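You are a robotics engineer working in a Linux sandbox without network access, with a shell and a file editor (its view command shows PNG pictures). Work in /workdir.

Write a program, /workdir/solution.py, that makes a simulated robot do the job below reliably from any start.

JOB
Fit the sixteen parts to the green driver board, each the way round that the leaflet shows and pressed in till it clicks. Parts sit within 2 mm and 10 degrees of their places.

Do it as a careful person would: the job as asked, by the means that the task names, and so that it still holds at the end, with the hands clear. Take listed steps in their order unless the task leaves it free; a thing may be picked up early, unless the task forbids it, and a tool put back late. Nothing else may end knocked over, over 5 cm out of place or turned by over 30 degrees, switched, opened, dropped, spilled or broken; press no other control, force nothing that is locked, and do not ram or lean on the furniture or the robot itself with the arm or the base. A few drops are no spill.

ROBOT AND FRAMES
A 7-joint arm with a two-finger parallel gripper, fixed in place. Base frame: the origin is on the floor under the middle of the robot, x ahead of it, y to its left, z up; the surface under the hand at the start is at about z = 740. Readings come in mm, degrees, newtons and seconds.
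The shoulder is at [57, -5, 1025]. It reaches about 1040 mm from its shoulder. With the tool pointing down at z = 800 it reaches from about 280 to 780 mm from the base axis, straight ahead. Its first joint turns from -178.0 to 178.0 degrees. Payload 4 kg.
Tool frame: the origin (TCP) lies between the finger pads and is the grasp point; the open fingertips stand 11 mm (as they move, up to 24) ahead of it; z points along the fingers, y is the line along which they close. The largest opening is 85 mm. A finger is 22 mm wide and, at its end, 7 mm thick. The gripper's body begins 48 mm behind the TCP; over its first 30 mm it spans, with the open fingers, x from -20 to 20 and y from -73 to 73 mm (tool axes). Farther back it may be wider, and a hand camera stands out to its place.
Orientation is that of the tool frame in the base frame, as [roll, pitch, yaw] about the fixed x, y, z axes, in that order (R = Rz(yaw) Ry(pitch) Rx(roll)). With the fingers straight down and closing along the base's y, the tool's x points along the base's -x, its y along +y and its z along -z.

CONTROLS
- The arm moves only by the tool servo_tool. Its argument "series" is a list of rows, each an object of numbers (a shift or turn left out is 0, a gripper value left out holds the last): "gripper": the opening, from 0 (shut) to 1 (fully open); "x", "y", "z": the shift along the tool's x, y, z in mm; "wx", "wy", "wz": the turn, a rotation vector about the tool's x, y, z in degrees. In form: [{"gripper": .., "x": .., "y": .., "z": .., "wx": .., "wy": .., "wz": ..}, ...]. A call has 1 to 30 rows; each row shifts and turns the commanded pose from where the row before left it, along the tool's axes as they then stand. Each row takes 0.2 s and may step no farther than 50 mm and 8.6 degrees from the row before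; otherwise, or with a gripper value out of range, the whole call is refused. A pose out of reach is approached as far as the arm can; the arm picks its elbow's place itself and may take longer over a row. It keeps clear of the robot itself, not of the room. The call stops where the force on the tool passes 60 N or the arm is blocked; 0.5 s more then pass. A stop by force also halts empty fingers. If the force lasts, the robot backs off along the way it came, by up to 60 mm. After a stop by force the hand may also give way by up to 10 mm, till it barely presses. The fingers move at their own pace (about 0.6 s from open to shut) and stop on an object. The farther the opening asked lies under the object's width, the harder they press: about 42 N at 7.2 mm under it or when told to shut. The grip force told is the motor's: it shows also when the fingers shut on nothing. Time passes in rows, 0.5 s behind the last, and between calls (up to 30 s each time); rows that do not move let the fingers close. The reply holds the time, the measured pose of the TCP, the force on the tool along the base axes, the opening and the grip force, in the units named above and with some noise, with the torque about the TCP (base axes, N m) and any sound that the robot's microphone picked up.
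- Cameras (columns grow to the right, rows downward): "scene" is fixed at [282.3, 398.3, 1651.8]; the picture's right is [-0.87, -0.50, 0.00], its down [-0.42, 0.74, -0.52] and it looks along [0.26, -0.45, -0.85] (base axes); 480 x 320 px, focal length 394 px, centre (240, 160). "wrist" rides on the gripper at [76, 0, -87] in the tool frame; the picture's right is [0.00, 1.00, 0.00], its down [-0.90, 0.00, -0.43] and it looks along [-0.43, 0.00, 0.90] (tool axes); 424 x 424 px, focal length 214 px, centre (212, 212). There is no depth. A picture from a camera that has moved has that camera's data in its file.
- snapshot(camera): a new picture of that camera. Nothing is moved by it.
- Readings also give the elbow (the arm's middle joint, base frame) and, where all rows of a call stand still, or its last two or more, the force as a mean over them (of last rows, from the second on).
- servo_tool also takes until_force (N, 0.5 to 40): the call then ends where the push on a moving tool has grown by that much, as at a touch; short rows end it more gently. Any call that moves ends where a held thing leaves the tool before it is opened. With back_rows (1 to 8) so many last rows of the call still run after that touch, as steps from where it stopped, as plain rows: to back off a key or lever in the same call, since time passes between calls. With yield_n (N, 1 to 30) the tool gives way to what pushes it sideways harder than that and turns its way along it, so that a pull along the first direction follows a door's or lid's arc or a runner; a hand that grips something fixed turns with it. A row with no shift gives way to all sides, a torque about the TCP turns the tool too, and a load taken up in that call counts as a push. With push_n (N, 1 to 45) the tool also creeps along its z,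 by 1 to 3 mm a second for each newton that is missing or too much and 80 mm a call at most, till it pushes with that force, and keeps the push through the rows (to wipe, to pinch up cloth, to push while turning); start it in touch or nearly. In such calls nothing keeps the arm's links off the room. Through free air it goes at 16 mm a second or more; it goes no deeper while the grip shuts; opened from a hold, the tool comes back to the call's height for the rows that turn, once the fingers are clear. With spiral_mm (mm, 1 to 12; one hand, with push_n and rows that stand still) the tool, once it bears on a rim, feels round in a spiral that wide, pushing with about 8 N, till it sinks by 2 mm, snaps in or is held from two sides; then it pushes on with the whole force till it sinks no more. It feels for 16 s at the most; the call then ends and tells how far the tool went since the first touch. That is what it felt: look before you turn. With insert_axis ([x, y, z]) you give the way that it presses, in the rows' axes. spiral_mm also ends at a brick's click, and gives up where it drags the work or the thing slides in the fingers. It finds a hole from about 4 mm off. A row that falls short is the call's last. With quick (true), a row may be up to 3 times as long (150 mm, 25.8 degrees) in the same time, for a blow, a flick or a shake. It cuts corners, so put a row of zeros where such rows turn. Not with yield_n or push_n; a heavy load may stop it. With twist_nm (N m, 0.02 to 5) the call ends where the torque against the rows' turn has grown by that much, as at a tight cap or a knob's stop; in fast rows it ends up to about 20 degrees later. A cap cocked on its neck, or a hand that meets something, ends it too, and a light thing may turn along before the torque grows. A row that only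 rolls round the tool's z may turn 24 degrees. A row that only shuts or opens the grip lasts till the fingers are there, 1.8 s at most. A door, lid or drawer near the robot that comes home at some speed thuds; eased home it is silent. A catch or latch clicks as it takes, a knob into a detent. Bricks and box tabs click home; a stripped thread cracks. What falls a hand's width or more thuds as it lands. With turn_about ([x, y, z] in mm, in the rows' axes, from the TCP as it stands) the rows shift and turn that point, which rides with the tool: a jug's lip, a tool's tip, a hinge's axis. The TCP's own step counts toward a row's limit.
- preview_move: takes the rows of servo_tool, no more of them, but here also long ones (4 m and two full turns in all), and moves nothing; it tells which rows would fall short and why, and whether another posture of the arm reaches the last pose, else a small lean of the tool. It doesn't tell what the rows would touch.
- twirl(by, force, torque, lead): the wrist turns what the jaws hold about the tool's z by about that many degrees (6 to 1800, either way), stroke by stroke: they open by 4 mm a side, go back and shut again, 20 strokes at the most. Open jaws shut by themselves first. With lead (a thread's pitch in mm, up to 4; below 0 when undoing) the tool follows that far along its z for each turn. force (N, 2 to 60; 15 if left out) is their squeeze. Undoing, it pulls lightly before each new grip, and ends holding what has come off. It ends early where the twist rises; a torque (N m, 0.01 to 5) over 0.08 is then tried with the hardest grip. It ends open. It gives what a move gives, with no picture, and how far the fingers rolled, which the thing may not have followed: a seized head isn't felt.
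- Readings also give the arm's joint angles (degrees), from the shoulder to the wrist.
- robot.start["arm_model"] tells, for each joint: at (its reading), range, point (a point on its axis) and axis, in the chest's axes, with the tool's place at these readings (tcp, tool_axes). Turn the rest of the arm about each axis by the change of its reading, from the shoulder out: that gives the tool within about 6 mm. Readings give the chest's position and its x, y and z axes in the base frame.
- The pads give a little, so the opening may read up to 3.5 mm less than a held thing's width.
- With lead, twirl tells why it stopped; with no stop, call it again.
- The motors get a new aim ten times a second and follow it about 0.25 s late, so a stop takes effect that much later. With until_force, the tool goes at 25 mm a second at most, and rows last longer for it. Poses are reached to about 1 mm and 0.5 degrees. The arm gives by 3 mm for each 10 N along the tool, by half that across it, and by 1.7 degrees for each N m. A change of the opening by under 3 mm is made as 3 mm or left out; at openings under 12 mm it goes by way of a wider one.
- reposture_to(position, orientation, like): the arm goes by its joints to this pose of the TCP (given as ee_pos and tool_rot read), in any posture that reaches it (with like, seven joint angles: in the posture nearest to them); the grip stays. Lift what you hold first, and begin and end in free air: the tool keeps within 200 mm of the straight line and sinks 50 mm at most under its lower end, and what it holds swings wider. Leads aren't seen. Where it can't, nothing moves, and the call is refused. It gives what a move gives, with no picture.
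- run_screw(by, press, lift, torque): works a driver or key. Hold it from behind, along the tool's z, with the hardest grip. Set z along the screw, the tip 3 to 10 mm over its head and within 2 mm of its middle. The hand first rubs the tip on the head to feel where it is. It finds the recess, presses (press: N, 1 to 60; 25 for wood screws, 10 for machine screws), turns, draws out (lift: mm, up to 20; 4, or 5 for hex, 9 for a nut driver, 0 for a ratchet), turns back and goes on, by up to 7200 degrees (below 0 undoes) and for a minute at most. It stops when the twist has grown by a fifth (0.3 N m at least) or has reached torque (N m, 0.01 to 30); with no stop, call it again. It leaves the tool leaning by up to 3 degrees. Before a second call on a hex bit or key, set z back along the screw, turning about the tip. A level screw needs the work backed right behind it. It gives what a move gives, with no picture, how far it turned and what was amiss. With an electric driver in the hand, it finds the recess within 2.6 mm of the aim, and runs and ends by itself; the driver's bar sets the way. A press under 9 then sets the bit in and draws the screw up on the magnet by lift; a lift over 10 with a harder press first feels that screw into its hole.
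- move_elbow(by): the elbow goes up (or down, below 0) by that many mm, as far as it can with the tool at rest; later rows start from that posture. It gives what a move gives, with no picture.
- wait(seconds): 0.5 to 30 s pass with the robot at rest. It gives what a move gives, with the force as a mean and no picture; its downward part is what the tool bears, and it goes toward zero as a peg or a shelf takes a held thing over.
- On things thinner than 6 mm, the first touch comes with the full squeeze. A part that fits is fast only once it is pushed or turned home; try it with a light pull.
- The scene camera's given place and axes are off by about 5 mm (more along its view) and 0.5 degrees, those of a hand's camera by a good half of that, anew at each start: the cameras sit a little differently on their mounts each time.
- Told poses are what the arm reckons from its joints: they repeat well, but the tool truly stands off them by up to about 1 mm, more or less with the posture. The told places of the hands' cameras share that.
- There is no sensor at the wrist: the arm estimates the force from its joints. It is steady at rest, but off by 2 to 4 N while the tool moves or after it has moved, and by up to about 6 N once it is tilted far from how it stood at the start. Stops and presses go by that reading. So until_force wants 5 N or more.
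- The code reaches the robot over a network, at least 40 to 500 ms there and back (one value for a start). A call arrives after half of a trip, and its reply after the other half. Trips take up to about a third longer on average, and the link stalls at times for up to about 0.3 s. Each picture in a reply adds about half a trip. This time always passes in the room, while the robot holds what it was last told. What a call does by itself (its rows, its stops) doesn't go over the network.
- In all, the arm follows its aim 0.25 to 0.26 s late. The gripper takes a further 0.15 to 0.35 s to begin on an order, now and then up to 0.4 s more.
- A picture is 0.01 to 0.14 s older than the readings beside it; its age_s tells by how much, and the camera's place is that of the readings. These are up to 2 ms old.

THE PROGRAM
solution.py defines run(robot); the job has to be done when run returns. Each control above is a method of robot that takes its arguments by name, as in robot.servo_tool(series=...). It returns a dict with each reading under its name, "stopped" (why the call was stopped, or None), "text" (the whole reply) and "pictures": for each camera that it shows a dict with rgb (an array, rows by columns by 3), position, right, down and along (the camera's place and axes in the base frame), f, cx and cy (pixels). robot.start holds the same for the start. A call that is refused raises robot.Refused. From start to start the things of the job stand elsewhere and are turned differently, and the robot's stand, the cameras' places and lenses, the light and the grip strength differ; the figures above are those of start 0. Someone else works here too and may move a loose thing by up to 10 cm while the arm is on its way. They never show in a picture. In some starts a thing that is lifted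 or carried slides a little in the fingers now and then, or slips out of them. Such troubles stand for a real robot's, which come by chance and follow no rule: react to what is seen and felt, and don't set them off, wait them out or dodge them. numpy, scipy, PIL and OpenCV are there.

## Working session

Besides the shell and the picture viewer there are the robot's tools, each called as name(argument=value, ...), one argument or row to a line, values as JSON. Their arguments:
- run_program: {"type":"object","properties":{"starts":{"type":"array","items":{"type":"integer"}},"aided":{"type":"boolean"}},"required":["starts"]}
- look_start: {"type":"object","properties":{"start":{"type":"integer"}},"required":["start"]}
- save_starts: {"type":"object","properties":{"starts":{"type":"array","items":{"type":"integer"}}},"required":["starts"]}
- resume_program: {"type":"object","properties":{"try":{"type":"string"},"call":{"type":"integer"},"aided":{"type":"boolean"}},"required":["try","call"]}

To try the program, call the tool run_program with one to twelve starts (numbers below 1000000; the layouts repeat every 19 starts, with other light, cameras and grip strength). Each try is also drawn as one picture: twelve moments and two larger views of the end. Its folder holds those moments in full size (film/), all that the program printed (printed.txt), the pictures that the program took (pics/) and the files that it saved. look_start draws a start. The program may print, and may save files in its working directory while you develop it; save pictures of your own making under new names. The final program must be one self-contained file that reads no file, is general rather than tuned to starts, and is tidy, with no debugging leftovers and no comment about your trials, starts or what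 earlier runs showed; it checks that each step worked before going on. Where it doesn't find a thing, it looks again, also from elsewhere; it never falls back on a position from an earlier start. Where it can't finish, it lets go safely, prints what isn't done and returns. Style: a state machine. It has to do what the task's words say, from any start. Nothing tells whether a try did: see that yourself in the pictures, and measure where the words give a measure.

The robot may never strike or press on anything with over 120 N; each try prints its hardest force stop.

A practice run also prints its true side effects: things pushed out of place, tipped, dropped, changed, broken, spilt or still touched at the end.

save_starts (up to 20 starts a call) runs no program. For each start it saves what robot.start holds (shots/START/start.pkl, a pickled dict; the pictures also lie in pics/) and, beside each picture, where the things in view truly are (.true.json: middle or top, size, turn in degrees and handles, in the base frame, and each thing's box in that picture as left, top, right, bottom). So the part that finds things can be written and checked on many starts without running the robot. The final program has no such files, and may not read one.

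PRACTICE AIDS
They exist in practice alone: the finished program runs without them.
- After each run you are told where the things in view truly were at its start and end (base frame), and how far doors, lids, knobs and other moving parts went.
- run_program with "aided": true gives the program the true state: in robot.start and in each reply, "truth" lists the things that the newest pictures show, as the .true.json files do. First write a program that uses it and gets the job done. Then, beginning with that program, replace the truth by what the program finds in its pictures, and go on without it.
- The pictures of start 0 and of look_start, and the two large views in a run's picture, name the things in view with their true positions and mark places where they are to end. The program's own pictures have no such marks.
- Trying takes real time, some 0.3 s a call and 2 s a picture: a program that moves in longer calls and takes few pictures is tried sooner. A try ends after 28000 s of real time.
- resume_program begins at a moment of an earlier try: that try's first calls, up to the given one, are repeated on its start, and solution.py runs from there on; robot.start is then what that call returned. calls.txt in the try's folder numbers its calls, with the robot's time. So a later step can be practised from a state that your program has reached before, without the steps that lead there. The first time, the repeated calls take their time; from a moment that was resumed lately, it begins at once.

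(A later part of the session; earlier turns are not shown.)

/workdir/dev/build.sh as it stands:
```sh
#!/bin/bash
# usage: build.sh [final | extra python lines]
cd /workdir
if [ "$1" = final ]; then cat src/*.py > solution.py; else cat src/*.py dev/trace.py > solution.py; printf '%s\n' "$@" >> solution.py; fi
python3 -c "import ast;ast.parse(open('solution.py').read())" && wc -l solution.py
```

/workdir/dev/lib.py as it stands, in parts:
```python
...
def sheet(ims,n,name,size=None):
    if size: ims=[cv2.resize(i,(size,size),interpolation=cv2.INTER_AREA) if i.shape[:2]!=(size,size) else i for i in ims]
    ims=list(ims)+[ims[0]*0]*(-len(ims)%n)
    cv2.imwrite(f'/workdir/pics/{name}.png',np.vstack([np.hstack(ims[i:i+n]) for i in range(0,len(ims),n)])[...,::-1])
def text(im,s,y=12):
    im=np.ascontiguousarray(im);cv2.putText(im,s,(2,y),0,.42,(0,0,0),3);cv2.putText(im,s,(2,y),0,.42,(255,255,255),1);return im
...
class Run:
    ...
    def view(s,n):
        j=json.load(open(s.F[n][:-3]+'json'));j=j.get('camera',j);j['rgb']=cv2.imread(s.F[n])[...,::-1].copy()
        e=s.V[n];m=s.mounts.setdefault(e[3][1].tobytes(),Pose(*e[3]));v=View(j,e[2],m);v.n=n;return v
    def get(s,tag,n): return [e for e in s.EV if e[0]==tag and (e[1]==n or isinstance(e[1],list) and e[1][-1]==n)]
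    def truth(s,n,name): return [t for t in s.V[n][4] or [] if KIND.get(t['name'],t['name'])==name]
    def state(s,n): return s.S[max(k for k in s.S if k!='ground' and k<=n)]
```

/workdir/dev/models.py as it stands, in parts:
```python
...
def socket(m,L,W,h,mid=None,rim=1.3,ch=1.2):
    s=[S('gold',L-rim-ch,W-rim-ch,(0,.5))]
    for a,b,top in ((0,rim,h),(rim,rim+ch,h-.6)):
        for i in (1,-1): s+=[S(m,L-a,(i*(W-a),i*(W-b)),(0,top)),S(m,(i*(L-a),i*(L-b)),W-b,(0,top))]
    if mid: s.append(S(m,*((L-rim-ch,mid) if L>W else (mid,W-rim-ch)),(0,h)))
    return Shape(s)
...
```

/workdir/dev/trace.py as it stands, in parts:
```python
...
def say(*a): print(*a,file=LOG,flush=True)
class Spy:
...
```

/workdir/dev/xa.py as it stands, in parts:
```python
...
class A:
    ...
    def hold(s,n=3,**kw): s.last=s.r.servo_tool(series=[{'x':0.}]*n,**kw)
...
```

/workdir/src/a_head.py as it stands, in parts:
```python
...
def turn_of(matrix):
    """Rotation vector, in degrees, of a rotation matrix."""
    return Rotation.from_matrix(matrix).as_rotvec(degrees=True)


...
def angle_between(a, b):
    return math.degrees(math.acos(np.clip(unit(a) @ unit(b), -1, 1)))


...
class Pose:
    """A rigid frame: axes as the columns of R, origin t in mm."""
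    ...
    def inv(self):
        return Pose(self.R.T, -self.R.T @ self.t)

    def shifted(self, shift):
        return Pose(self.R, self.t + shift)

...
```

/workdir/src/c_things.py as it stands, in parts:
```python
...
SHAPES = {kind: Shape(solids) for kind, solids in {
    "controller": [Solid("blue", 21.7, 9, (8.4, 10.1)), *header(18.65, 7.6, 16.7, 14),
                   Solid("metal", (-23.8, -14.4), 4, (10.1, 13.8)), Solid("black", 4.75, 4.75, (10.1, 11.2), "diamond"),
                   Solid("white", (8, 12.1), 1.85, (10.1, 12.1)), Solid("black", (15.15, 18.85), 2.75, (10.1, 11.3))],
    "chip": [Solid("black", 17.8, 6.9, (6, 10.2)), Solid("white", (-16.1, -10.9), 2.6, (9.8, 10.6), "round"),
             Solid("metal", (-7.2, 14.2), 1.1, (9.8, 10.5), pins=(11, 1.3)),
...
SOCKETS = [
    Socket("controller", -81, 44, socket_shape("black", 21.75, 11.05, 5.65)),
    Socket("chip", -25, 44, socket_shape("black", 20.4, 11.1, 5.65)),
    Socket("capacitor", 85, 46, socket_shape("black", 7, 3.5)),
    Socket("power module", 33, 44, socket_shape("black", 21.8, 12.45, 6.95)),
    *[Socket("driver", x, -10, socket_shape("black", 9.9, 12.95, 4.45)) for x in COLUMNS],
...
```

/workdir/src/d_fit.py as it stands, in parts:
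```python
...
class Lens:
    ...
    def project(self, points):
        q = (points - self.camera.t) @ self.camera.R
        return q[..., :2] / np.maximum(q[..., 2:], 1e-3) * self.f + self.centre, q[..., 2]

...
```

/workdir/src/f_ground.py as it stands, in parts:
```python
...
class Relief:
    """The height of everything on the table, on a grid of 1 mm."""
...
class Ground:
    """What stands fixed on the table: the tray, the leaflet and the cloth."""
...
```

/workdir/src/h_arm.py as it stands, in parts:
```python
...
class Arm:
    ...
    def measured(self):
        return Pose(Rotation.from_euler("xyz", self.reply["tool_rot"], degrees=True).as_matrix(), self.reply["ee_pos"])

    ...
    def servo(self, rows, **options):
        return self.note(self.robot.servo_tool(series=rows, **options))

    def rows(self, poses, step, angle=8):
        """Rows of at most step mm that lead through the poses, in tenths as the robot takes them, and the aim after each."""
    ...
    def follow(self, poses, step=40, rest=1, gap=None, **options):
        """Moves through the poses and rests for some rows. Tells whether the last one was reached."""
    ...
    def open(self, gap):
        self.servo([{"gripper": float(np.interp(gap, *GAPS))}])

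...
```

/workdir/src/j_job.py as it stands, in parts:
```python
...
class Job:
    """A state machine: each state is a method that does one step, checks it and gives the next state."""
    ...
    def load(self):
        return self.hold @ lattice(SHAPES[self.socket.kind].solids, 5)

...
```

```bash
cd /workdir; uptime; ps aux --sort=-%cpu | head -5; cut -c1-170 runs/021_start7/x.txt | tail -n +3 | head -90
```

```text
 14:00:06 up  3:32,  0 users,  load average: 0.25, 6.32, 7.00
USER       PID %CPU %MEM    VSZ   RSS TTY      STAT START   TIME COMMAND
root        51  2.3  0.0      0     0 ?        S    10:27   4:57 [kswapd0]
root         1  0.4  0.3  66860 14556 ?        S<Ll 10:27   0:54 /process_api --firecracker-init --addr 0.0.0.0:2024 --max-ws-buffer-size 32768 --block-local-connections --log-vsock-port 5002 --control-vsock-port 5001 --listen-vsock-port 2024 --tcp-readiness-only --auth-required
root      5297  0.2  0.0      0     0 ?        I    13:55   0:00 [kdamond.0]
   board 17 [1.  1.5 1.4] [ 0.7  0.6 -0.6] mis0.18
   spotted [('relay', [761, 1, 768]), ('relay', [645, -229, 770]), ('power ', [742, -80, 762]), ('plug', [782, 337, 756]), ('contro', [662, 280, 761]), ('plug', [472, 299
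ONLY [0, 2, 12]
#53 t69 CHOOSE 
#53 t69 INSPECT ('controller', 0)
   study controller 2 [662.1 278.9 763.7] tilt0 sup1236 mis0.59 lead0.25 so1.00
   study controller 3 [661.9 278.9 763.9] tilt0 sup1152 mis0.46 lead1.00 so1.00
   study controller 4 [662.1 278.9 763.6] tilt0 sup1159 mis0.47 lead1.00 so1.00
   study controller 5 [662.2 278.9 763.6] tilt0 sup1213 mis0.41 lead1.00 so1.00
#70 t120 PICK 
   grasp 1.6 w18.0 s5.0 tilt+0
   #73 seen [-0.2  0.4 -0.1] sup1142 mis0.52
#79 t135 WEIGH 
   #80 hand [-0.3  0.  -0.8] [0.2 0.6 0.3] sup722 mis0.64 gap 18.8 
#80 t135 CARRY 
   #83 hand [ 0.3 -0.1  1.1] [1.  0.6 0. ] sup443 mis0.28 gap 18.4 
      offset [0.03, 0.15, 27.79] [0.9 0.  0.1] F [-1.4 -0.7  0.1]
#83 t140 SCAN 
    #85 servo  [497.2  95.2 802.4] F [-0.2 -0.1  0.9] gap 18.4 stopped in row 9: TOUCH 
   board 1 [-0.4  0.3 -0.3] [-0.7 -0.8 -0.1] mis0.17
   scan #86 hover [0.1 0.9] stop [0.71, 0.6, -0.33] vs board [0.91, 0.04, 1.27] [-0.7 -0.8 -0.1]  [770.0, 785.0]
    #89 servo  [496.9  94.7 802.8] F [-1.   3.   1.9] gap 18.4 stopped in row 8: TOUCH 
   scan #90 hover [-0.1  0.6] stop [0.27, 0.53, 0.04] vs board [0.37, 0.0, 1.0] [-0.4 -0.5 -0. ]  [770.0, 785.0]
    #93 servo  [496.4  94.7 803.1] F [-1.8  1.9  1.8] gap 18.4 stopped in row 6: TOUCH 
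   scan #94 hover [0.1 0.5] stop [-0.11, 0.25, 0.88] vs board [0.21, 0.01, 1.48] [-0.4 -0.5 -0. ]  [770.0, 785.0]
    #97 servo  [497.2  94.5 803.3] F [-2.2  1.7  2.7] gap 18.4 stopped in row 7: TOUCH 
   scan #98 hover [-0.   0.4] stop [0.29, 0.08, 0.91] vs board [0.56, 0.03, 1.47] [-0.4 -0.5  0. ]  [770.0, 785.0]
    #101 servo  [496.8  94.6 803.4] F [-3.4  2.   2.4] gap 18.4 stopped in row 7: TOUCH 
   scan #102 hover [0.3 0.2] stop [0.28, -0.04, 0.96] vs board [0.41, 0.07, 1.47] [-0.3 -0.3  0. ]  [771.0, 786.0]
    #105 servo  [497.3  94.4 802.8] F [-4.   2.5  3.8] gap 18.4 stopped in row 8: TOUCH 
   scan #106 hover [0.2 0.1] stop [0.31, -0.23, 0.43] vs board [0.68, -0.0, 1.05] [-0.4 -0.4  0.1]  [770.0, 785.0]
    #109 servo  [496.4  94.4 803.4] F [-1.4  3.3  3. ] gap 18.4 stopped in row 7: TOUCH 
   scan #110 hover [ 0.1 -0.1] stop [-0.24, -0.49, 1.14] vs board [0.01, 0.02, 1.55] [-0.4 -0.4  0.1]  [771.0, 786.0]
    #114 servo  [498.   94.3 802.7] F [-4.9  1.5  3.1] gap 18.4 stopped in row 9: TOUCH 
   scan #115 hover [-0.1 -0.3] stop [0.84, -0.6, 0.16] vs board [1.01, -0.0, 1.04] [-0.5 -0.6  0.1]  [770.0, 784.0]
    #119 servo  [497.2  94.  803.2] F [-0.5  0.7  3.4] gap 18.4 stopped in row 5: TOUCH 
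   scan #120 hover [ 0.5 -0.4] stop [0.39, -0.75, 0.67] vs board [0.74, 0.02, 1.58] [-0.4 -0.6  0.2]  [770.0, 785.0]
    #123 servo  [496.4  93.9 803.1] F [-2.9  2.4  2.7] gap 18.4 stopped in row 7: TOUCH 
   scan #124 hover [-0.9 -0.8] stop [-0.69, -0.86, 0.78] vs board [-0.48, 0.04, 1.53] [-0.5 -0.5  0.2]  [770.0, 785.0]
    #127 servo  [496.8  93.5 803.1] F [-0.8  0.6  3. ] gap 18.4 stopped in row 7: TOUCH 
   scan #128 hover [-0.8 -0.8] stop [-0.46, -0.93, 0.73] vs board [-0.32, 0.0, 1.52] [-0.5 -0.5  0.2]  [770.0, 785.0]
    #132 servo  [496.8  93.9 802.7] F [-0.5 -0.6  1.7] gap 18.4 stopped in row 7: TOUCH 
   scan #133 hover [-0.6 -1. ] stop [-0.23, -0.89, 0.28] vs board [0.15, 0.04, 1.38] [-0.6 -0.7  0.2]  [770.0, 785.0]
    #136 servo  [497.4  93.6 803. ] F [-0.3  1.   3. ] gap 18.4 stopped in row 7: TOUCH 
   scan #137 hover [-0.1 -0.8] stop [0.06, -0.81, 0.39] vs board [0.38, 0.01, 1.4] [-0.5 -0.6  0.2]  [770.0, 785.0]
    #141 servo  [496.7  93.8 802.4] F [-0.2 -2.1  3.2] gap 18.4 stopped in row 7: TOUCH 
   board 1 [ 0.1 -0.5  0.1] [-0.7 -0.9  0.2] mis0.18
   scan #142 hover [ 0.2 -1. ] stop [0.31, -0.73, 0.04] vs board [0.57, 0.03, 1.43] [-0.7 -0.9  0.2]  [770.0, 785.0]
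    #145 servo  [497.7  94.1 802.8] F [-0.3 -0.9  2.6] gap 18.4 stopped in row 8: TOUCH 
   scan #146 hover [-0.2 -0.3] stop [0.66, -0.61, 0.29] vs board [1.14, 0.03, 1.36] [-0.6 -0.7  0.1]  [770.0, 785.0]
   best -0.118621905136024 -0.19993329851048713 -0.32525941768642497
   trimmed [-0.6  0.3  2.4]
    #156 servo  [496.9  93.3 803.1] F [-2.   1.6  3. ] gap 18.4 stopped in row 7: TOUCH 
   down [-0.3  0.4  0.7]
#156 t238 RELEASE 
#159 t242 VERIFY 
   #161 seen [ -0.1   0.1 -10.6] [ 1.9 -5.1  0.3] sup108 mis1.20
   #161 seen [0.4 0.2 2.1] [ 4.3 -6.1 -1. ] sup457 mis0.68
   board 2 [ 0.  0. -0.] [-0.   0.1 -0. ] mis0.21
   #164 seen [ 1.6 -0.7 -7.6] [ 5.7 -8.4  0.4] sup1 mis1.02
   #164 seen [-0.3 -0.1  1.3] [  2.5 -10.2  -0.7] sup252 mis0.51
   board 3 [-0.1  0.   0. ] [-0.1 -0.1 -0. ] mis0.21
   #167 seen [-1.1 -1.5 -3.1] [-7.6 -1.7  1.7] sup260 mis1.06
   #167 seen [-0.3 -0.2  1.1] [  2.6 -10.   -0.8] sup484 mis0.49
OUT OF TIME
#170 t258 LEAVE 
```

```bash
cd /workdir && cut -c1-170 runs/021_start9/x.txt | tail -n +3 | head -90
```

```text
   board 17 [ 5.6  1.  -0.4] [ 0.2  1.8 -1. ] mis0.14
   spotted [('relay', [791, 64, 762]), ('relay', [574, -214, 744]), ('contro', [731, 318, 757]), ('power ', [775, -37, 762]), ('chip', [789, 415, 755]), ('plug', [559, 50
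ONLY [1, 13, 15]
#52 t58 CHOOSE 
#52 t58 INSPECT ('chip', 1)
   study chip 2 [789.5 414.2 754.6] tilt0 sup892 mis0.24 lead0.26 so0.80
   study chip 3 [789.5 414.2 754.6] tilt0 sup986 mis0.23 lead0.24 so0.86
#63 t91 PICK 
   grasp 5.8 w35.6 s5.0 tilt+30
   #66 seen [-0.1  0.2 -0.3] sup1208 mis0.08
#72 t104 WEIGH 
   #74 hand [-0.6 -0.3 -1.8] [ 0.6 -6.4  1.2] sup1024 mis0.22 gap 36.1 
#74 t104 CARRY 
   #77 hand [-1.1 -0.4  0.3] [ 2.4 -2.2  1.6] sup120 mis0.42 gap 36.1 
      offset [0.16, -0.55, 28.13] [-3.9 -1.8  0.9] F [ 1.3  0.2 -2.7]
#77 t110 SCAN 
    #79 servo  [606.8 192.7 803.4] F [ 1.9 -1.2  2.4] gap 36.1 stopped in row 7: TOUCH 
   scan #80 hover [0.1 0.3] stop [0.5, -0.49, 0.53] vs board [0.9, -0.47, 0.71] [-0.  -0.2  0.1]  [772.0, 783.0]
    #83 servo  [607.2 192.5 803.7] F [-0.2 -2.   0.9] gap 36.1 stopped in row 9: TOUCH 
   scan #84 hover [0.3 0.3] stop [0.62, -0.39, 0.39] vs board [0.97, -0.45, 0.39] [ 0.1 -0.1  0.1]  [772.0, 783.0]
    #87 servo  [606.7 193.1 803.3] F [ 2.6 -1.5  0.9] gap 36.1 stopped in row 11: TOUCH 
   scan #88 hover [-0.6 -0.4] stop [-0.15, -0.36, 0.2] vs board [0.12, -0.46, 0.33] [ 0.  -0.1  0.1]  [772.0, 783.0]
    #91 servo  [607.7 192.7 803.7] F [ 0.8 -0.5  2.1] gap 36.1 stopped in row 6: TOUCH 
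   scan #92 hover [ 1.2 -0.4] stop [1.27, -0.41, 0.61] vs board [1.46, -0.44, 0.71] [ 0.1 -0.1  0. ]  [772.0, 783.0]
    #95 servo  [605.7 193.2 803.3] F [ 2.3 -1.4 -0.9] gap 36.1 stopped in row 8: TOUCH 
   scan #96 hover [-0.9 -0.2] stop [-0.84, -0.17, 0.4] vs board [-0.36, -0.33, 0.6] [-0.2 -0.2  0.1]  [772.0, 783.0]
    #99 servo  [607.9 193.8 803.3] F [-2.2  0.3  0.2] gap 36.1 stopped in row 6: TOUCH 
   scan #100 hover [0.9 0.6] stop [0.98, 0.89, -0.08] vs board [1.23, 0.8, 0.09] [ 0.1 -0.1  0. ]  [772.0, 783.0]
    #103 servo  [606.3 193.4 802.7] F [ 1.6 -0.7  0.2] gap 36.1 stopped in row 10: TOUCH 
   scan #104 hover [-1.1  0.1] stop [-0.58, 0.14, -0.29] vs board [-0.38, 0.15, -0.15] [ 0.1 -0.1  0.1]  [771.0, 783.0]
    #107 servo  [608.9 193.3 803.9] F [-0.4  0.2  1.5] gap 36.1 stopped in row 5: TOUCH 
   scan #108 hover [2.1 0.2] stop [1.94, 0.42, 0.92] vs board [2.42, 0.37, 0.95] [ 0.  -0.1  0.1]  [773.0, 784.0]
    #111 servo  [604.8 193.6 803.3] F [0.5 0.6 1.9] gap 36.1 stopped in row 8: TOUCH 
   scan #112 hover [-2.2 -0.5] stop [-2.0, -0.21, 0.24] vs board [-1.45, -0.2, 0.72] [-0.2 -0.1  0.1]  [772.0, 783.0]
    #115 servo  [606.5 193.2 803.5] F [ 1.7 -2.1 -0.4] gap 36.1 stopped in row 6: TOUCH 
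   scan #116 hover [-1.2  0.6] stop [-0.32, -0.17, 0.27] vs board [0.04, -0.18, 0.51] [ 0.  -0.1  0.1]  [772.0, 783.0]
   scan #120 hover [-0.9  0.2] stop [-0.8, -0.1, -0.48] vs board [-0.31, -0.21, -0.34] [-0.1 -0.1  0.1] FREE [771.0, 782.0]
    #123 servo  [606.3 195.8 803.7] F [-0.1  0.9 -0.3] gap 36.1 stopped in row 7: TOUCH 
   scan #124 hover [-1.3  2. ] stop [-1.05, 2.39, 0.45] vs board [-0.79, 2.34, 1.02] [-0.4 -0.1  0.1]  [773.0, 783.0]
    #127 servo  [606.  193.1 803.3] F [0.4 1.5 1. ] gap 36.1 stopped in row 9: TOUCH 
   scan #128 hover [-0.7 -1.1] stop [-0.97, -0.33, 0.24] vs board [-0.55, -0.35, 0.36] [-0.  -0.1  0.1]  [772.0, 783.0]
    #131 servo  [606.6 193.5 802.9] F [0.7 0.1 1.1] gap 36.1 stopped in row 7: TOUCH 
   scan #132 hover [-0.5  0.7] stop [-0.19, -0.05, -0.27] vs board [0.23, -0.15, -0.02] [-0.  -0.2  0.1]  [772.0, 783.0]
    #135 servo  [605.6 193.3 802.7] F [2.2 0.3 0.3] gap 36.1 stopped in row 10: TOUCH 
   scan #136 hover [-0.7 -0.6] stop [-0.87, -0.09, -0.53] vs board [-0.48, -0.15, -0.01] [-0.2 -0.2  0.1]  [772.0, 783.0]
   best -0.4354301379474464 0.19322983613819816 -0.5274011589964402
   trimmed [-0.3  0.1  1.8]
    #144 servo  [606.3 193.4 802.4] F [3.8 1.1 0.4] gap 36.1 stopped in row 10: TOUCH 
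   down [ 0.3  0.1 -0.9]
#144 t208 RELEASE 
#147 t212 VERIFY 
   #149 seen [-0.5 -0.1  0.4] [ -1.2 -14.4   0.8] sup28 mis0.46
   #149 seen [-0.1 -0.4  2. ] [ -1.4 -16.9   0.7] sup29 mis0.39
   board 2 [0.1 0.2 0.3] [ 0.6 -0.1 -0. ] mis0.22
   #153 seen [-2.1  0.3 -4.4] [-1.9 -3.5  1.3] sup32 mis0.56
   #153 seen [-1.8 -0.3 -2.3] [-4.6 -1.7  1.3] sup22 mis0.78
   board 3 [-0.   0.2  0. ] [-0.1  0.1  0.1] mis0.18
   #157 seen [-1.8  0.2 -4.5] [-1.7 -3.5  1.3] sup-100 mis0.68
   #157 seen [-0.9 -0.1 -3. ] [-3.6 -4.1  1. ] sup-98 mis0.78
OUT OF TIME
#160 t242 LEAVE 
```

```bash
cd /workdir
ls runs; cat dev/xa.py | cut -c1-220; for d in runs/01[0-4]*; do echo $d $(grep -c snap $d/x.txt) $(ls $d/pics | wc -l); done
```

```text
002_start1
003_start0
004_start0
005_start0
006_start0
007_start22
007_start24
008_start19
008_start20
008_start21
008_start23
008_start25
008_start26
008_start27
008_start28
008_start29
009_start30
009_start31
009_start32
009_start33
009_start34
009_start35
009_start36
009_start37
010_start0
011_start0
012_start0
012_start1
012_start7
013_start0
013_start7
014_start0
014_start1
014_start3
015_start0
015_start1
015_start3
016_start1
017_start1
018_start1
019_start0
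019_start1
020_start3
021_start1
021_start10
021_start3
021_start7
021_start8
021_start9
LOG=open('x.txt','w')
def say(*a): print(*a,file=LOG,flush=True)
np.set_printoptions(precision=1,suppress=True,linewidth=170)
def gval(gap): return float(np.interp(gap,[0,5.9,10.1,16.8,26.1,37.8,50.7,67.9,84.6],[0,.06,.12,.2,.3,.45,.6,.8,1]))
class A:
    def __init__(s,r): s.r=r;s.last=r.start;s.log=[];s.aim=s.meas()
    def meas(s): return Pose(Rotation.from_euler('xyz',s.last['tool_rot'],degrees=True).as_matrix(),s.last['ee_pos'])
    def rep(s,tag):
        l=s.last;m=s.meas();extra={k:v for k,v in l.items() if k not in('t','ee_pos','tool_rot','force','moment','finger_gap','grasp_force','joint angles','elbow','chest position','chest axes','stopped','text','pictures'
        say(' ',tag,'t%.1f'%l['t'],m.t,'off',m.t-s.aim.t,round(m.angle_to(s.aim),1),'F',np.array(l['force']),'gap',l['finger_gap'],l['grasp_force'],l['stopped'] or '',extra or '')
    def repost(s,p):
        j,c=posture(p)
        try: s.last=s.r.reposture_to(position=p.t.tolist(),orientation=Rotation.from_matrix(p.R).as_euler('xyz',degrees=True).tolist(),like=j.tolist())
        except s.r.Refused as e: say('REFUSED',e,p.t,j);return False
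        s.aim=p
        if s.last['stopped']: s.rep('STOP repost');s.sync()
        return not s.last['stopped']
    def line(s,p,step=45,still=0,grip=None,**kw):
        w=turn_of(s.aim.R.T@p.R);d=p.t-s.aim.t;n=max(1,int(math.ceil(max(np.linalg.norm(d)/step,np.linalg.norm(w)/8))));rows=[];R=s.aim.R
        for k in range(n):
            rows.append(dict(zip(('x','y','z','wx','wy','wz'),np.r_[R.T@d/n,w/n].tolist())));R=R@turn(w/n)
        if grip is not None: rows[0]['gripper']=gval(grip)
        s.last=s.r.servo_tool(series=rows+[{'x':0.}]*still,**kw);s.aim=p
        if s.last['stopped']: s.rep('STOP line');s.sync()
        return not s.last['stopped']
    def sync(s): s.aim=s.meas()
    def grip(s,gap): s.last=s.r.servo_tool(series=[{'gripper':gval(gap)}])
    def hold(s,n=3,**kw): s.last=s.r.servo_tool(series=[{'x':0.}]*n,**kw)
    def snap(s,tag,cam='wrist'):
        o=s.r.snapshot(camera=cam);s.log.append(dict(tag=tag,pic={**o['pictures'][cam],'rgb':cv2.imencode('.png',o['pictures'][cam]['rgb'])[1]},gap=s.last['finger_gap'],truth=o.get('truth')));return o
    def save(s):
        import pickle;pickle.dump(dict(log=s.log,truth=s.r.start.get('truth')),open('log.pkl','wb'))
NAMES={'controller module':'ctrl','pulse timer chip':'chip','power module':'power','capacitor':'cap','motor driver':'drv','terminal plug':'plug','relay':'relay','red fuse':'fuse','yellow fuse':'fuseY'}
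SOCKS=dict(ctrl=[(-81,44)],chip=[(-25,44)],power=[(33,44)],cap=[(85,46)],fuse=[(67,14)],fuseY=[(95,14)],drv=[(x,-10) for x in(-89,-49,-9,31)],plug=[(x,-54) for x in(-89,-49,-9,31)],relay=[(81,-18),(81,-54)])
MID=dict(ctrl=(-1.1,0),plug=(0,-1.1))
def upright(t):
    k=NAMES[t['name']];R=turn(Z*t['yaw']);return Pose(R,np.r_[t['centre'][:2],t['foot_top_z'][0]]-R@np.r_[MID.get(k,(0,0)),0])
def brief(t): return (t['name'][:9],t['centre'],t['yaw'],t['tilt'],t['foot_top_z'])
runs/010_start0 0 4
runs/011_start0 3 60
runs/012_start0 3 64
runs/012_start1 4 60
runs/012_start7 1 60
runs/013_start0 7 68
runs/013_start7 7 54
runs/014_start0 0 6
runs/014_start1 0 6
runs/014_start3 0 6
```

```bash
cd /workdir && cat > dev/v1.py <<'E'
exec(open('dev/lib.py').read())
ims=[]
for d,ns in (('021_start7',(83,86,146,161,164,167)),('021_start9',(77,80,136,149,153,157))):
    r=Run(d)
    for n in ns:
        v=r.view(n);b=[e for e in r.EV if e[0]=='board' and e[1][-1]<=n][-1];B=Pose(*b[2]);s=SOCKETS[0 if d[-1]=='7' else 1]
        uv,_=v.project(B@(s.mouth.t+4*Z));l,t=np.clip((uv-55).astype(int),0,314)
        ims.append(text(cv2.resize((255*(v.rgb[t:t+110,l:l+110]/255.)**.7).astype('u1'),(385,385),interpolation=cv2.INTER_CUBIC),str(n)))
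sheet(ims,3,'v1')
E
python3 dev/v1.py
```

```text
(no output)
```

View /workdir/pics/v1.png

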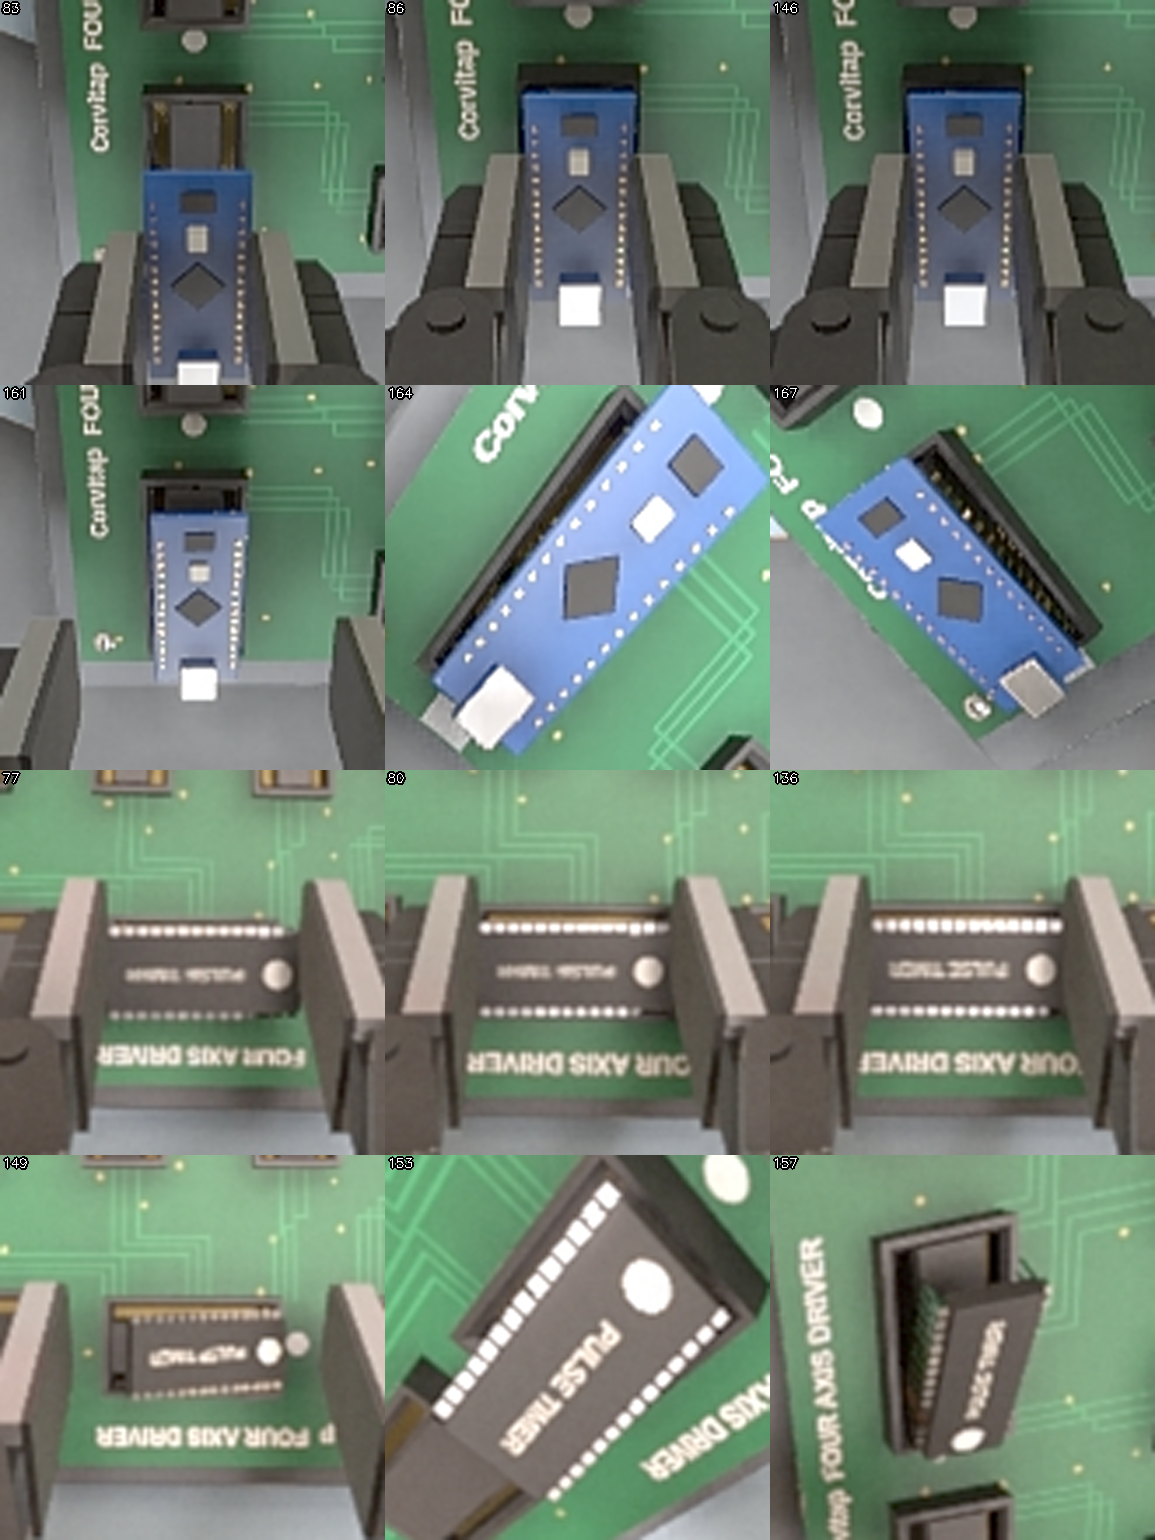

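```bash
cd /workdir && ls dev/ | tr '\n' ' '; cut -c1-200 runs/013_start7/x.txt | head -48
```

```text
b1.py b2.py b3.py b4.py b5.py b6.py b7.py b8.py b9.py ba0.pkl base.py build.sh cal.pkl cal2.pkl dims.py e1.py e2.py e3.py e4.py e5.py ed.py fit0.py fit1.py fit2.py g1.py g2.py g3.py ground.pkl inst.pkl lib.py models.py p1.py p10.py p2.pkl p2.py p3.py p4.pkl p4.py p5.py p6.py p7.py p8.py p9.py params.json poses0.pkl q1.py q2.pkl q2.py q3.py q4.py r1.py r2.py r3.py s1.py s2.py short.sh solution_collect.py t1.py t2.py t3.py t4.py t5.py t6.py t7.py t8.py trace.py traymean.npy v1.py v2.py x1.py x2.py x3.py x_pos.py x_scan.py xa.py ctrl ('controlle', [663.0, 280.0, 762.0], -65.0, 0, [755.0, 769.0]) -> [498.1  95.3 766. ]
lean 0
  shut t17.0 [663.4 279.1 783.4] off [-0.1  0.1  0. ] 0.2 F [-1.3 -0.6  1.2] gap 18.4 38.6  
in hand [(array([-0.9,  0.6,  7.9]), 0)]
in hand [(array([-0. , -0.1,  8. ]), 0)]
  spiral t36.2 [495.2  95.3 796.8] off [-2.9  0.  -5.6] 1.6 F [ 0.2 -1.1  2.6] gap 18.4 39.0 stopped in row 10: it sank and bears again, or is held from two sides; the commanded pose is now the measur
  depth 2.424638996785802 dt 9.700000000000003
  after t37.2 [495.2  95.4 796.7] off [ 0.   0.1 -0.1] 0.0 F [ 0.3 -1.3  2.5] gap 18.4 38.9  
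[('driver bo', [590.0, 88.0, 761.0], 24.0, 0, [749.0, 773.0]), ('controlle', [496.0, 94.0, 778.0], 24.0, 1, [770.0, 785.0])]
  press 12 [-1.9 -1.6 11.1] depth 1.3000000000000682 None None
  press 17 [-3.3  0.  16.5] depth -1.6999999999999318 snap None
  up40 t49.5 [498.2  95.6 831.8] off [-0.5 -0.7 -7.8] 0.3 F [-1.1 -1.7 -0.1] gap 0.0 29.5  
[('driver bo', [590.0, 88.0, 761.0], 24.0, 0, [749.0, 773.0]), ('controlle', [497.0, 95.0, 774.0], 24.0, 0, [766.0, 781.0])]
power ('power mod', [743.0, -79.0, 759.0], 3.0, 0, [749.0, 769.0]) -> [602.3 141.6 766. ]
lean 0
  shut t59.9 [743.5 -82.1 780.2] off [ 0.5 -3.1  2.9] 0.2 F [ 0.  -4.3  6.4] gap 20.8 38.8  
in hand [(array([-0.6, -0. ,  7. ]), 1)]
in hand [(array([ 0.5, -0.2,  7.9]), 2)]
  spiral t76.6 [600.4 140.6 800.2] off [-1.9 -1.  -2.1] 2.0 F [-0.3 -2.1  2.1] gap 20.8 38.9 stopped in row 10: it sank and bears again, or is held from two sides; the commanded pose is now the measur
  depth 5.911095306034099 dt 10.599999999999994
  after t77.5 [600.4 140.6 800.2] off [0. 0. 0.] 0.1 F [-0.2 -2.4  1.4] gap 20.8 38.6  
[('driver bo', [590.0, 88.0, 761.0], 24.0, 0, [749.0, 773.0]), ('power mod', [601.0, 141.0, 780.0], 24.0, 2, [769.0, 790.0])]
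  press 12 [ 0.4 -0.8 11. ] depth 4.100000000000023 None None
  press 17 [-1.5 -1.2 16.1] depth 4.100000000000023 None None
  press 22 [-6.3 -2.6 22. ] depth 1.5 snap None
  up40 t92.4 [602.6 142.  835.2] off [ -0.5  -0.1 -13.3] 0.5 F [-0.8  0.7 -0.1] gap 0.0 31.3  
[('driver bo', [590.0, 88.0, 761.0], 24.0, 0, [749.0, 773.0]), ('power mod', [602.0, 141.0, 777.0], 24.0, 0, [766.0, 787.0])]
drv ('motor dri', [782.0, 207.0, 759.0], -126.0, 0, [749.0, 770.0]) -> [512.8  42.7 766. ]
lean 15
  shut t103.4 [776.8 210.5 779.3] off [-0.2 -0.1 -0.2] 0.3 F [-0.6  0.1  1. ] gap 15.6 39.1  
in hand [(array([-0. ,  1.3, 10.6]), 3)]
in hand [(array([ 0.5, -0.2, 11.4]), 3)]
  spiral t126.3 [512.5  36.1 799.5] off [-2.8 -0.9 -5. ] 1.5 F [ 0.2 -1.2  4.3] gap 15.6 39.0 stopped in row 10: it sank and bears again, or is held from two sides; the commanded pose is now the measu
  depth 3.000481639953591 dt 9.099999999999994
  after t127.2 [512.5  36.1 799.5] off [0. 0. 0.] 0.0 F [ 1.  -1.7  3.4] gap 15.6 39.0  
[('driver bo', [590.0, 88.0, 761.0], 24.0, 0, [749.0, 773.0]), ('motor dri', [512.0, 42.0, 778.0], 22.0, 0, [768.0, 789.0])]
  press 12 [-0.9  0.1 14.1] depth 1.7999999999999545 None None
  press 17 [-1.1  0.4 17.6] depth 1.5 None None
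  press 22 [-3.5 -1.1 22.7] depth 0.6000000000000227 snap None
  up40 t142.7 [513.5  43.2 841.5] off [ 0.  -0.1 -9.6] 0.1 F [-0.9  0.2  0.5] gap 0.0 31.0  
[('driver bo', [590.0, 88.0, 761.0], 24.0, 0, [749.0, 773.0]), ('motor dri', [512.0, 42.0, 777.0], 23.0, 0, [767.0, 788.0])]
drv ('motor dri', [620.0, 408.0, 759.0], -53.0, 0, [749.0, 770.0]) -> [549.3  58.9 766. ]
lean 0
  shut t155.7 [622.6 405.8 780.2] off [ 2.6 -2.2  2.7] 0.2 F [ 1.  -3.8  4.7] gap 15.6 39.3  
in hand [(array([ 0.7, -0.2,  9.4]), 6)]
in hand [(array([ 0.5, -0.9, 10.2]), 5)]
  spiral t178.3 [547.8  59.7 797.6] off [-1.5  0.8 -4.9] 0.8 F [-1.3 -3.3  1.6] gap 15.6 38.7 stopped in row 10: it sank and bears again, or is held from two sides; the commanded pose is now the measu
  depth 3.1445771581752524 dt 13.0
```

```bash
cd /workdir && cat > dev/v2.py <<'E'
exec(open('dev/lib.py').read())
for d,k,ns in (('021_start7','controller',(73,80,83,86,90,102,146,161,164,167)),('021_start9','chip',(66,74,77,80,104,120,136,149,153,157))):
    r=Run(d)
    for n in ns:
        v=r.view(n);t=r.truth(n,k);b=r.truth(n,'driver board')
        print(n,v.tool.t,tl if 0 else angle_between(v.tool.R[:,2],-Z).__round__(1),[(x['centre'],x['yaw'],x['tilt'],x['foot_top_z']) for x in t+b])
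    print(t[0])
    print([ (Pose(*e[3]).t,turn_of(e[3][0])) for e in r.EV if e[0]=='prior'], r.state(99)['board'][1])
E
python3 dev/v2.py; sed -n 150,162p runs/021_start7/calls.txt | cut -c1-200
```

```text
73 [662.75 276.85 798.81] 0.3 [([663.0, 280.0, 762.0], -65.0, 0, [755.0, 769.0]), ([590.0, 88.0, 761.0], 24.0, 0, [749.0, 773.0])]
80 [662.34 278.13 817.52] 0.3 [([662.0, 280.0, 794.0], -65.0, 0, [787.0, 802.0]), ([590.0, 88.0, 761.0], 24.0, 0, [749.0, 773.0])]
83 [496.9   94.29 831.35] 0.5 [([496.0, 94.0, 806.0], 24.0, 0, [799.0, 813.0]), ([590.0, 88.0, 761.0], 24.0, 0, [749.0, 773.0])]
86 [497.22  94.97 802.1 ] 0.6 [([497.0, 95.0, 777.0], 24.0, 1, [770.0, 785.0]), ([590.0, 88.0, 761.0], 24.0, 1, [747.0, 775.0])]
90 [497.04  94.72 802.47] 0.3 [([496.0, 95.0, 777.0], 24.0, 1, [770.0, 785.0]), ([590.0, 88.0, 761.0], 24.0, 1, [747.0, 775.0])]
102 [497.03  94.39 803.38] 0.8 [([496.0, 94.0, 778.0], 24.0, 1, [771.0, 786.0]), ([590.0, 87.0, 761.0], 24.0, 1, [748.0, 774.0])]
146 [497.85  93.98 802.71] 0.3 [([497.0, 94.0, 777.0], 24.0, 1, [770.0, 785.0]), ([590.0, 87.0, 761.0], 24.0, 1, [747.0, 775.0])]
161 [497.91  91.64 828.71] 0.4 [([495.0, 92.0, 780.0], 23.0, 11, [769.0, 792.0]), ([590.0, 87.0, 761.0], 24.0, 0, [749.0, 773.0])]
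164 [411.62  37.17 817.49] 0.2 [([495.0, 92.0, 780.0], 23.0, 11, [769.0, 792.0]), ([590.0, 87.0, 761.0], 24.0, 0, [749.0, 773.0])]
167 [449.16  39.63 816.4 ] 0.2 [([495.0, 92.0, 780.0], 23.0, 11, [769.0, 792.0]), ([590.0, 87.0, 761.0], 24.0, 0, [749.0, 773.0])]
{'name': 'controller module', 'centre': [495.0, 92.0, 780.0], 'size': [46.0, 19.0, 14.0], 'yaw': 23.0, 'tilt': 11, 'foot_top_z': [769.0, 792.0]}
[(array([-0. , -0. , 28.8]), array([-180.  ,   -0.  ,   -0.27]))] [588.51  86.86 774.09]
66 [787.51 414.05 792.99] 30.4 [([789.0, 414.0, 754.0], 124.0, 0, [749.0, 759.0]), ([620.0, 142.0, 761.0], -14.0, 0, [749.0, 773.0])]
74 [787.83 414.19 811.74] 29.1 [([788.0, 414.0, 787.0], 124.0, 1, [781.0, 792.0]), ([620.0, 142.0, 761.0], -14.0, 0, [749.0, 773.0])]
77 [607.23 195.13 832.03] 36.2 [([605.0, 191.0, 806.0], -13.0, 7, [799.0, 813.0]), ([620.0, 142.0, 761.0], -14.0, 0, [749.0, 773.0])]
80 [606.92 192.84 803.88] 30.2 [([607.0, 191.0, 778.0], -14.0, 1, [772.0, 783.0]), ([620.0, 142.0, 761.0], -14.0, 0, [749.0, 773.0])]
104 [606.26 193.53 803.08] 29.9 [([606.0, 191.0, 777.0], -14.0, 2, [771.0, 783.0]), ([620.0, 142.0, 761.0], -14.0, 0, [749.0, 773.0])]
120 [605.86 193.54 802.87] 30.2 [([605.0, 191.0, 777.0], -14.0, 1, [771.0, 782.0]), ([620.0, 142.0, 761.0], -14.0, 0, [749.0, 773.0])]
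136 [605.7  193.35 802.84] 29.8 [([605.0, 191.0, 777.0], -14.0, 0, [772.0, 783.0]), ([620.0, 142.0, 761.0], -14.0, 0, [749.0, 773.0])]
149 [606.07 193.23 824.67] 29.5 [([604.0, 191.0, 779.0], -14.0, 24, [767.0, 791.0]), ([620.0, 142.0, 761.0], -14.0, 0, [749.0, 773.0])]
153 [620.66 268.95 836.07] 42.0 [([604.0, 191.0, 779.0], -14.0, 24, [767.0, 791.0]), ([620.0, 142.0, 761.0], -14.0, 0, [749.0, 773.0])]
157 [595.96 261.1  810.22] 0.2 [([604.0, 191.0, 779.0], -14.0, 24, [767.0, 791.0]), ([620.0, 142.0, 761.0], -14.0, 0, [749.0, 773.0])]
{'name': 'pulse timer chip', 'centre': [604.0, 191.0, 779.0], 'size': [36.0, 17.0, 10.0], 'yaw': -14.0, 'tilt': 24, 'foot_top_z': [767.0, 791.0]}
[(array([-13.6,   0. ,  27.7]), array([-110.36,  110.36,  -29.64]))] [619.34 142.76 772.65]
150 229.5 s servo_tool
151 230.8 s servo_tool
152 232.2 s servo_tool
153 233.5 s servo_tool
154 234.8 s servo_tool
155 236.1 s servo_tool
156 238.2 s servo_tool
157 239.8 s servo_tool
158 241.1 s servo_tool
159 242.6 s servo_tool
160 244.0 s servo_tool
161 244.2 s snapshot
162 244.8 s preview_move
```

```bash
cd /workdir && grep -n "CARRY\|ALIGN\|INSERT" runs/015_start1/x.txt runs/015_start3/x.txt | head -12; cut -c1-200 runs/013_start0/x.txt | grep -A12 "^chip" | head -30; cat dev/x_pos.py | cut -c1-200 | head -20
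```

```text
runs/015_start1/x.txt:15:#53 t136 CARRY 
runs/015_start1/x.txt:18:#55 t140 ALIGN 
runs/015_start1/x.txt:23:#59 t146 INSERT 
runs/015_start1/x.txt:29:#63 t153 ALIGN 
runs/015_start1/x.txt:32:#65 t155 INSERT 
runs/015_start1/x.txt:38:#69 t162 ALIGN 
runs/015_start1/x.txt:53:#97 t226 CARRY 
runs/015_start1/x.txt:56:#99 t231 ALIGN 
runs/015_start1/x.txt:67:#112 t246 INSERT 
runs/015_start1/x.txt:73:#116 t254 ALIGN 
runs/015_start1/x.txt:82:#125 t266 INSERT 
runs/015_start1/x.txt:88:#129 t272 ALIGN 
chip ('pulse tim', [693.0, 250.0, 760.0], -136.0, 0, [755.0, 765.0]) -> [ 463.4 -126.8  766. ]
lean 0
  shut t80.2 [692.9 249.7 783.3] off [-0.1 -0.3 -0.2] 0.2 F [-0.2 -1.1  0.2] gap 16.8 41.7  
in hand [(array([-0.4, -0.3,  6.3]), 2)]
in hand [(array([-0.9, -0.6,  7.2]), 2)]
  spiral t102.8 [ 460.4 -127.4  794.7] off [-3.  -0.6 -7.8] 2.6 F [-0.2 -1.7  1.9] gap 16.8 41.9 stopped in row 10: it sank and bears again, or is held from two sides; the commanded pose is now the me
  depth 0.2489016505417112 dt 9.299999999999997
  after t104.2 [ 460.4 -127.4  794.7] off [0. 0. 0.] 0.0 F [-0.2 -1.8  2.3] gap 16.8 41.7  
[('driver bo', [514.0, -128.0, 761.0], 59.0, 0, [749.0, 773.0]), ('pulse tim', [462.0, -129.0, 779.0], 59.0, 8, [772.0, 787.0])]
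  press 12 [-3.9 -0.1 11.9] depth 0.8999999999999773 None None
  press 17 [-5.   0.3 16.4] depth 0.39999999999997726 None None
  press 22 [-4.8  3.5 21.3] depth -0.20000000000004547 None None
  press 27 [-6.   2.6 27.2] depth -4.0 snap None
def run(robot):
    arm=Arm(robot)
    arm.note(robot.reposture_to(position=[501,-159,899],orientation=Rotation.from_matrix(pointing_down(-160,leaning(30,-20))).as_euler('xyz',degrees=True).tolist(),like=[-19.1,18.6,-2.2,126.3,41.6,7.,
    d=(arm.aim.R.T@(-75*Z)).tolist()
    for rows in ([dict(zip('xyz',d))],[{'z':50.}]*3+[{'z':300.}]*2,[{'wz':60.}]*6,[{'wz':-60.}]*6,[{'wy':-25.}]*6,[{'wz':8.}]*30):
        t=time.time();r=robot.preview_move(series=rows);say(round(time.time()-t,2),{k:v for k,v in r.items() if k!='pictures'})
    for i in range(6):
        t=time.time();say(arm.shift(-13*Z),arm.reply['joint angles'],arm.measured().t-arm.aim.t,round(time.time()-t,2))
    for i in range(8):
        t=time.time();say(arm.follow([Pose(turn(-45*Z)@arm.aim.R,arm.aim.t)]),arm.reply['joint angles'],arm.measured().t-arm.aim.t,arm.reply['stopped'],arm.reply['t'],round(time.time()-t,2))
    say(arm.reply['text'])
```

```bash
cd /workdir && cat > dev/v1.py <<'E'
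exec(open('dev/lib.py').read())
# closest views of empty sockets, enlarged
best={}
for d in ('015_start1','015_start3','021_start9','021_start7'):
    r=Run(d)
    for n in r.V:
        if n<50 or n not in r.F: continue
        bs=[e for e in r.EV if e[0]=='board' and e[1][-1]<=n]
        if not bs: continue
        B=Pose(*bs[-1][2]);v=r.view(n)
        for i in (0,1,3,4,8,14,2,13):
            s=SOCKETS[i];uv,z=v.project(B@s.mouth.t)
            if z>30 and ((uv>45)&(uv<380)).all() and not np.isfinite(v.fingers[int(uv[1])-30:int(uv[1])+30,int(uv[0])-30:int(uv[0])+30]).any() and (i>1 or d[:3]=='021' and d[-1]=='79'[1-i]):
                dist=np.linalg.norm(B@s.mouth.t-v.camera.t)
                if dist<best.get(i,[999])[0]: best[i]=(dist,v,uv)
ims=[]
for i,(dist,v,uv) in best.items():
    l,t=(uv-44).astype(int);ims.append(text(cv2.resize((255*(v.rgb[t:t+88,l:l+88]/255.)**.55).astype('u1'),(352,352),interpolation=cv2.INTER_CUBIC),'%s %d'%(SOCKETS[i].kind,dist)))
sheet(ims,4,'v1')
E
python3 dev/v1.py
```

```text
(no output)
```

View /workdir/pics/v1.png

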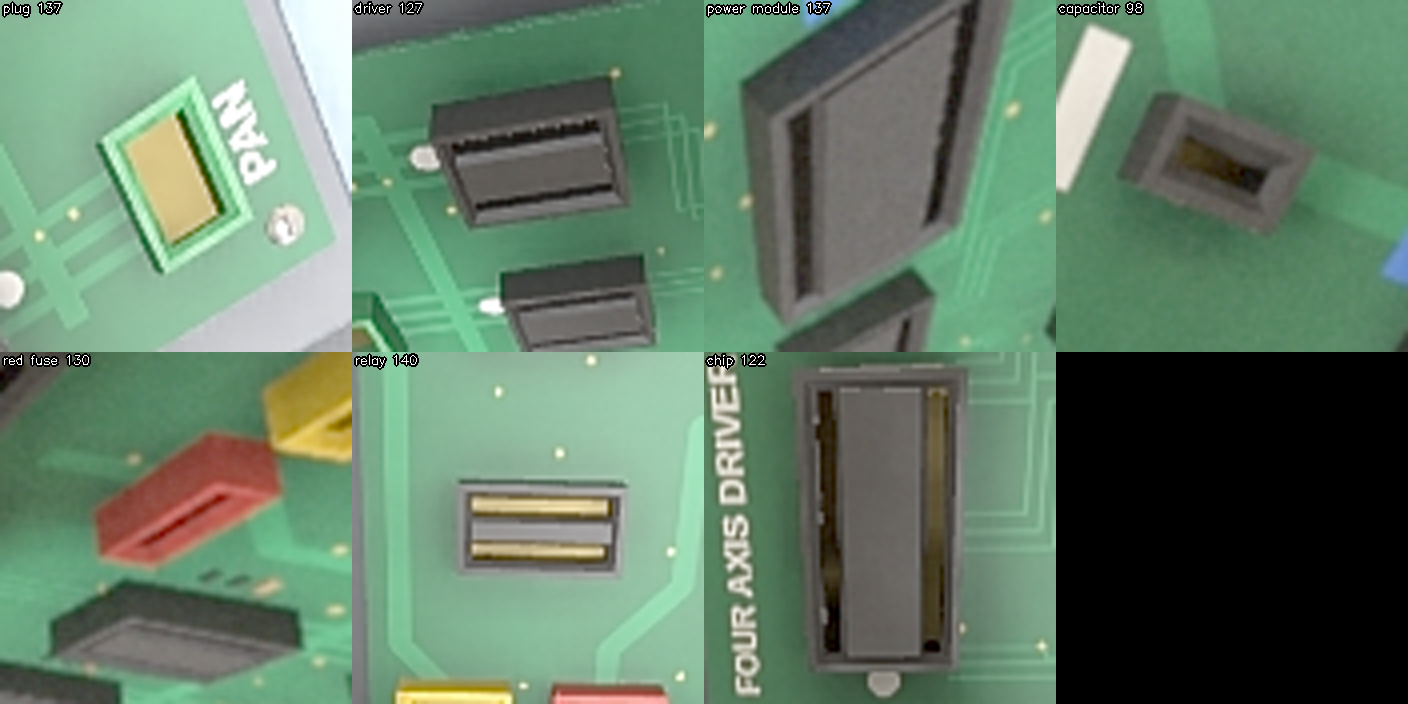

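```bash
cd /workdir && cat > dev/x_base.py <<'E'
def resume_job(robot,d,call,sock):
    "a job as it stood after this call of an earlier try"
    E,S=pickle.load(open('/workdir/runs/%s/ev.pkl'%d,'rb'));st=S[max(k for k in S if k!='ground' and k<=call)]
    spy=Spy(robot);job=Job(spy);job.arm.mount=Pose(*st['mount']);job.socket=SOCKETS[sock];job.twin=np.eye(3)
    job.board=Pose(*[e for e in E if e[0]=='board' and e[1][-1]<=call][-1][2]);job.fitted={SOCKETS[i]:Pose(*p) for i,p in st['fitted'].items()}
    g=Ground.__new__(Ground);g.tray,g.leaflet,g.open,g.relief=Pose(*st['tray']),Pose(*st['leaflet']),S['ground'][0],Relief(S['ground'][1].astype('f4'));job.ground=g
    hs=[e for e in E if e[0]=='hand' and e[1]<=call]
    if hs: job.hold=job.gripped=Pose(*hs[-1][4])
    return job
def tru(job,kind=None):
    T=job.arm.reply.get('truth') or [];m=job.arm.measured()@job.hold@SHAPES[job.socket.kind].middle
    t=min(T,key=lambda x:np.linalg.norm(np.array(x['centre'])-m));b=[x for x in T if x['name']=='driver board']
    return t,b and b[0]
def off(job): return (job.board@job.socket.mouth).inv()@(job.arm.measured()@job.hold)
E
cat > dev/x_fd.py <<'E'
def run(robot):
    job=resume_job(robot,'015_start1',55,0);arm=job.arm;B=job.board;so=job.socket
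    say(B.t,job.hold.t)
    for dx,dy in ((0,0),(1,0),(-1,0),(2,0),(-2,0),(3,0),(-3,0),(0,1),(0,-1),(0,3)):
        g=B@Pose(job.twin,so.mouth.t+(dx,dy,6))@job.hold.inv();arm.follow([g],5,rest=3);F0=np.array(arm.reply['force']);t,b=tru(job)
        say('at',dx,dy,np.round(off(job).t,2),t['centre'],t['foot_top_z'],t['tilt'],t['yaw'],'board',b and (b['centre'],b['yaw']))
        for z in range(2,-10,-1):
            arm.servo(arm.rows([g.shifted((z-6)*Z)],9)[0]+[{'x':0.}]*3);arm.aim=arm.rows([g.shifted((z-6)*Z)],9)[1][-1]
            F=(np.array(arm.reply['force'])-F0)@B.R;t,b=tru(job)
            if F[2]>1.2 or z<-3: say('    ',z,np.round(off(job).t,2),'F',F,'M',np.round(np.array(arm.reply['moment'])@B.R,2).tolist(),t['foot_top_z'],t['tilt'],b and b['tilt'])
            if F[2]>11: break
        arm.follow([g],2,rest=1)
E
dev/build.sh "$(cat dev/x_base.py dev/x_fd.py)"
```

```text
2180 solution.py
```

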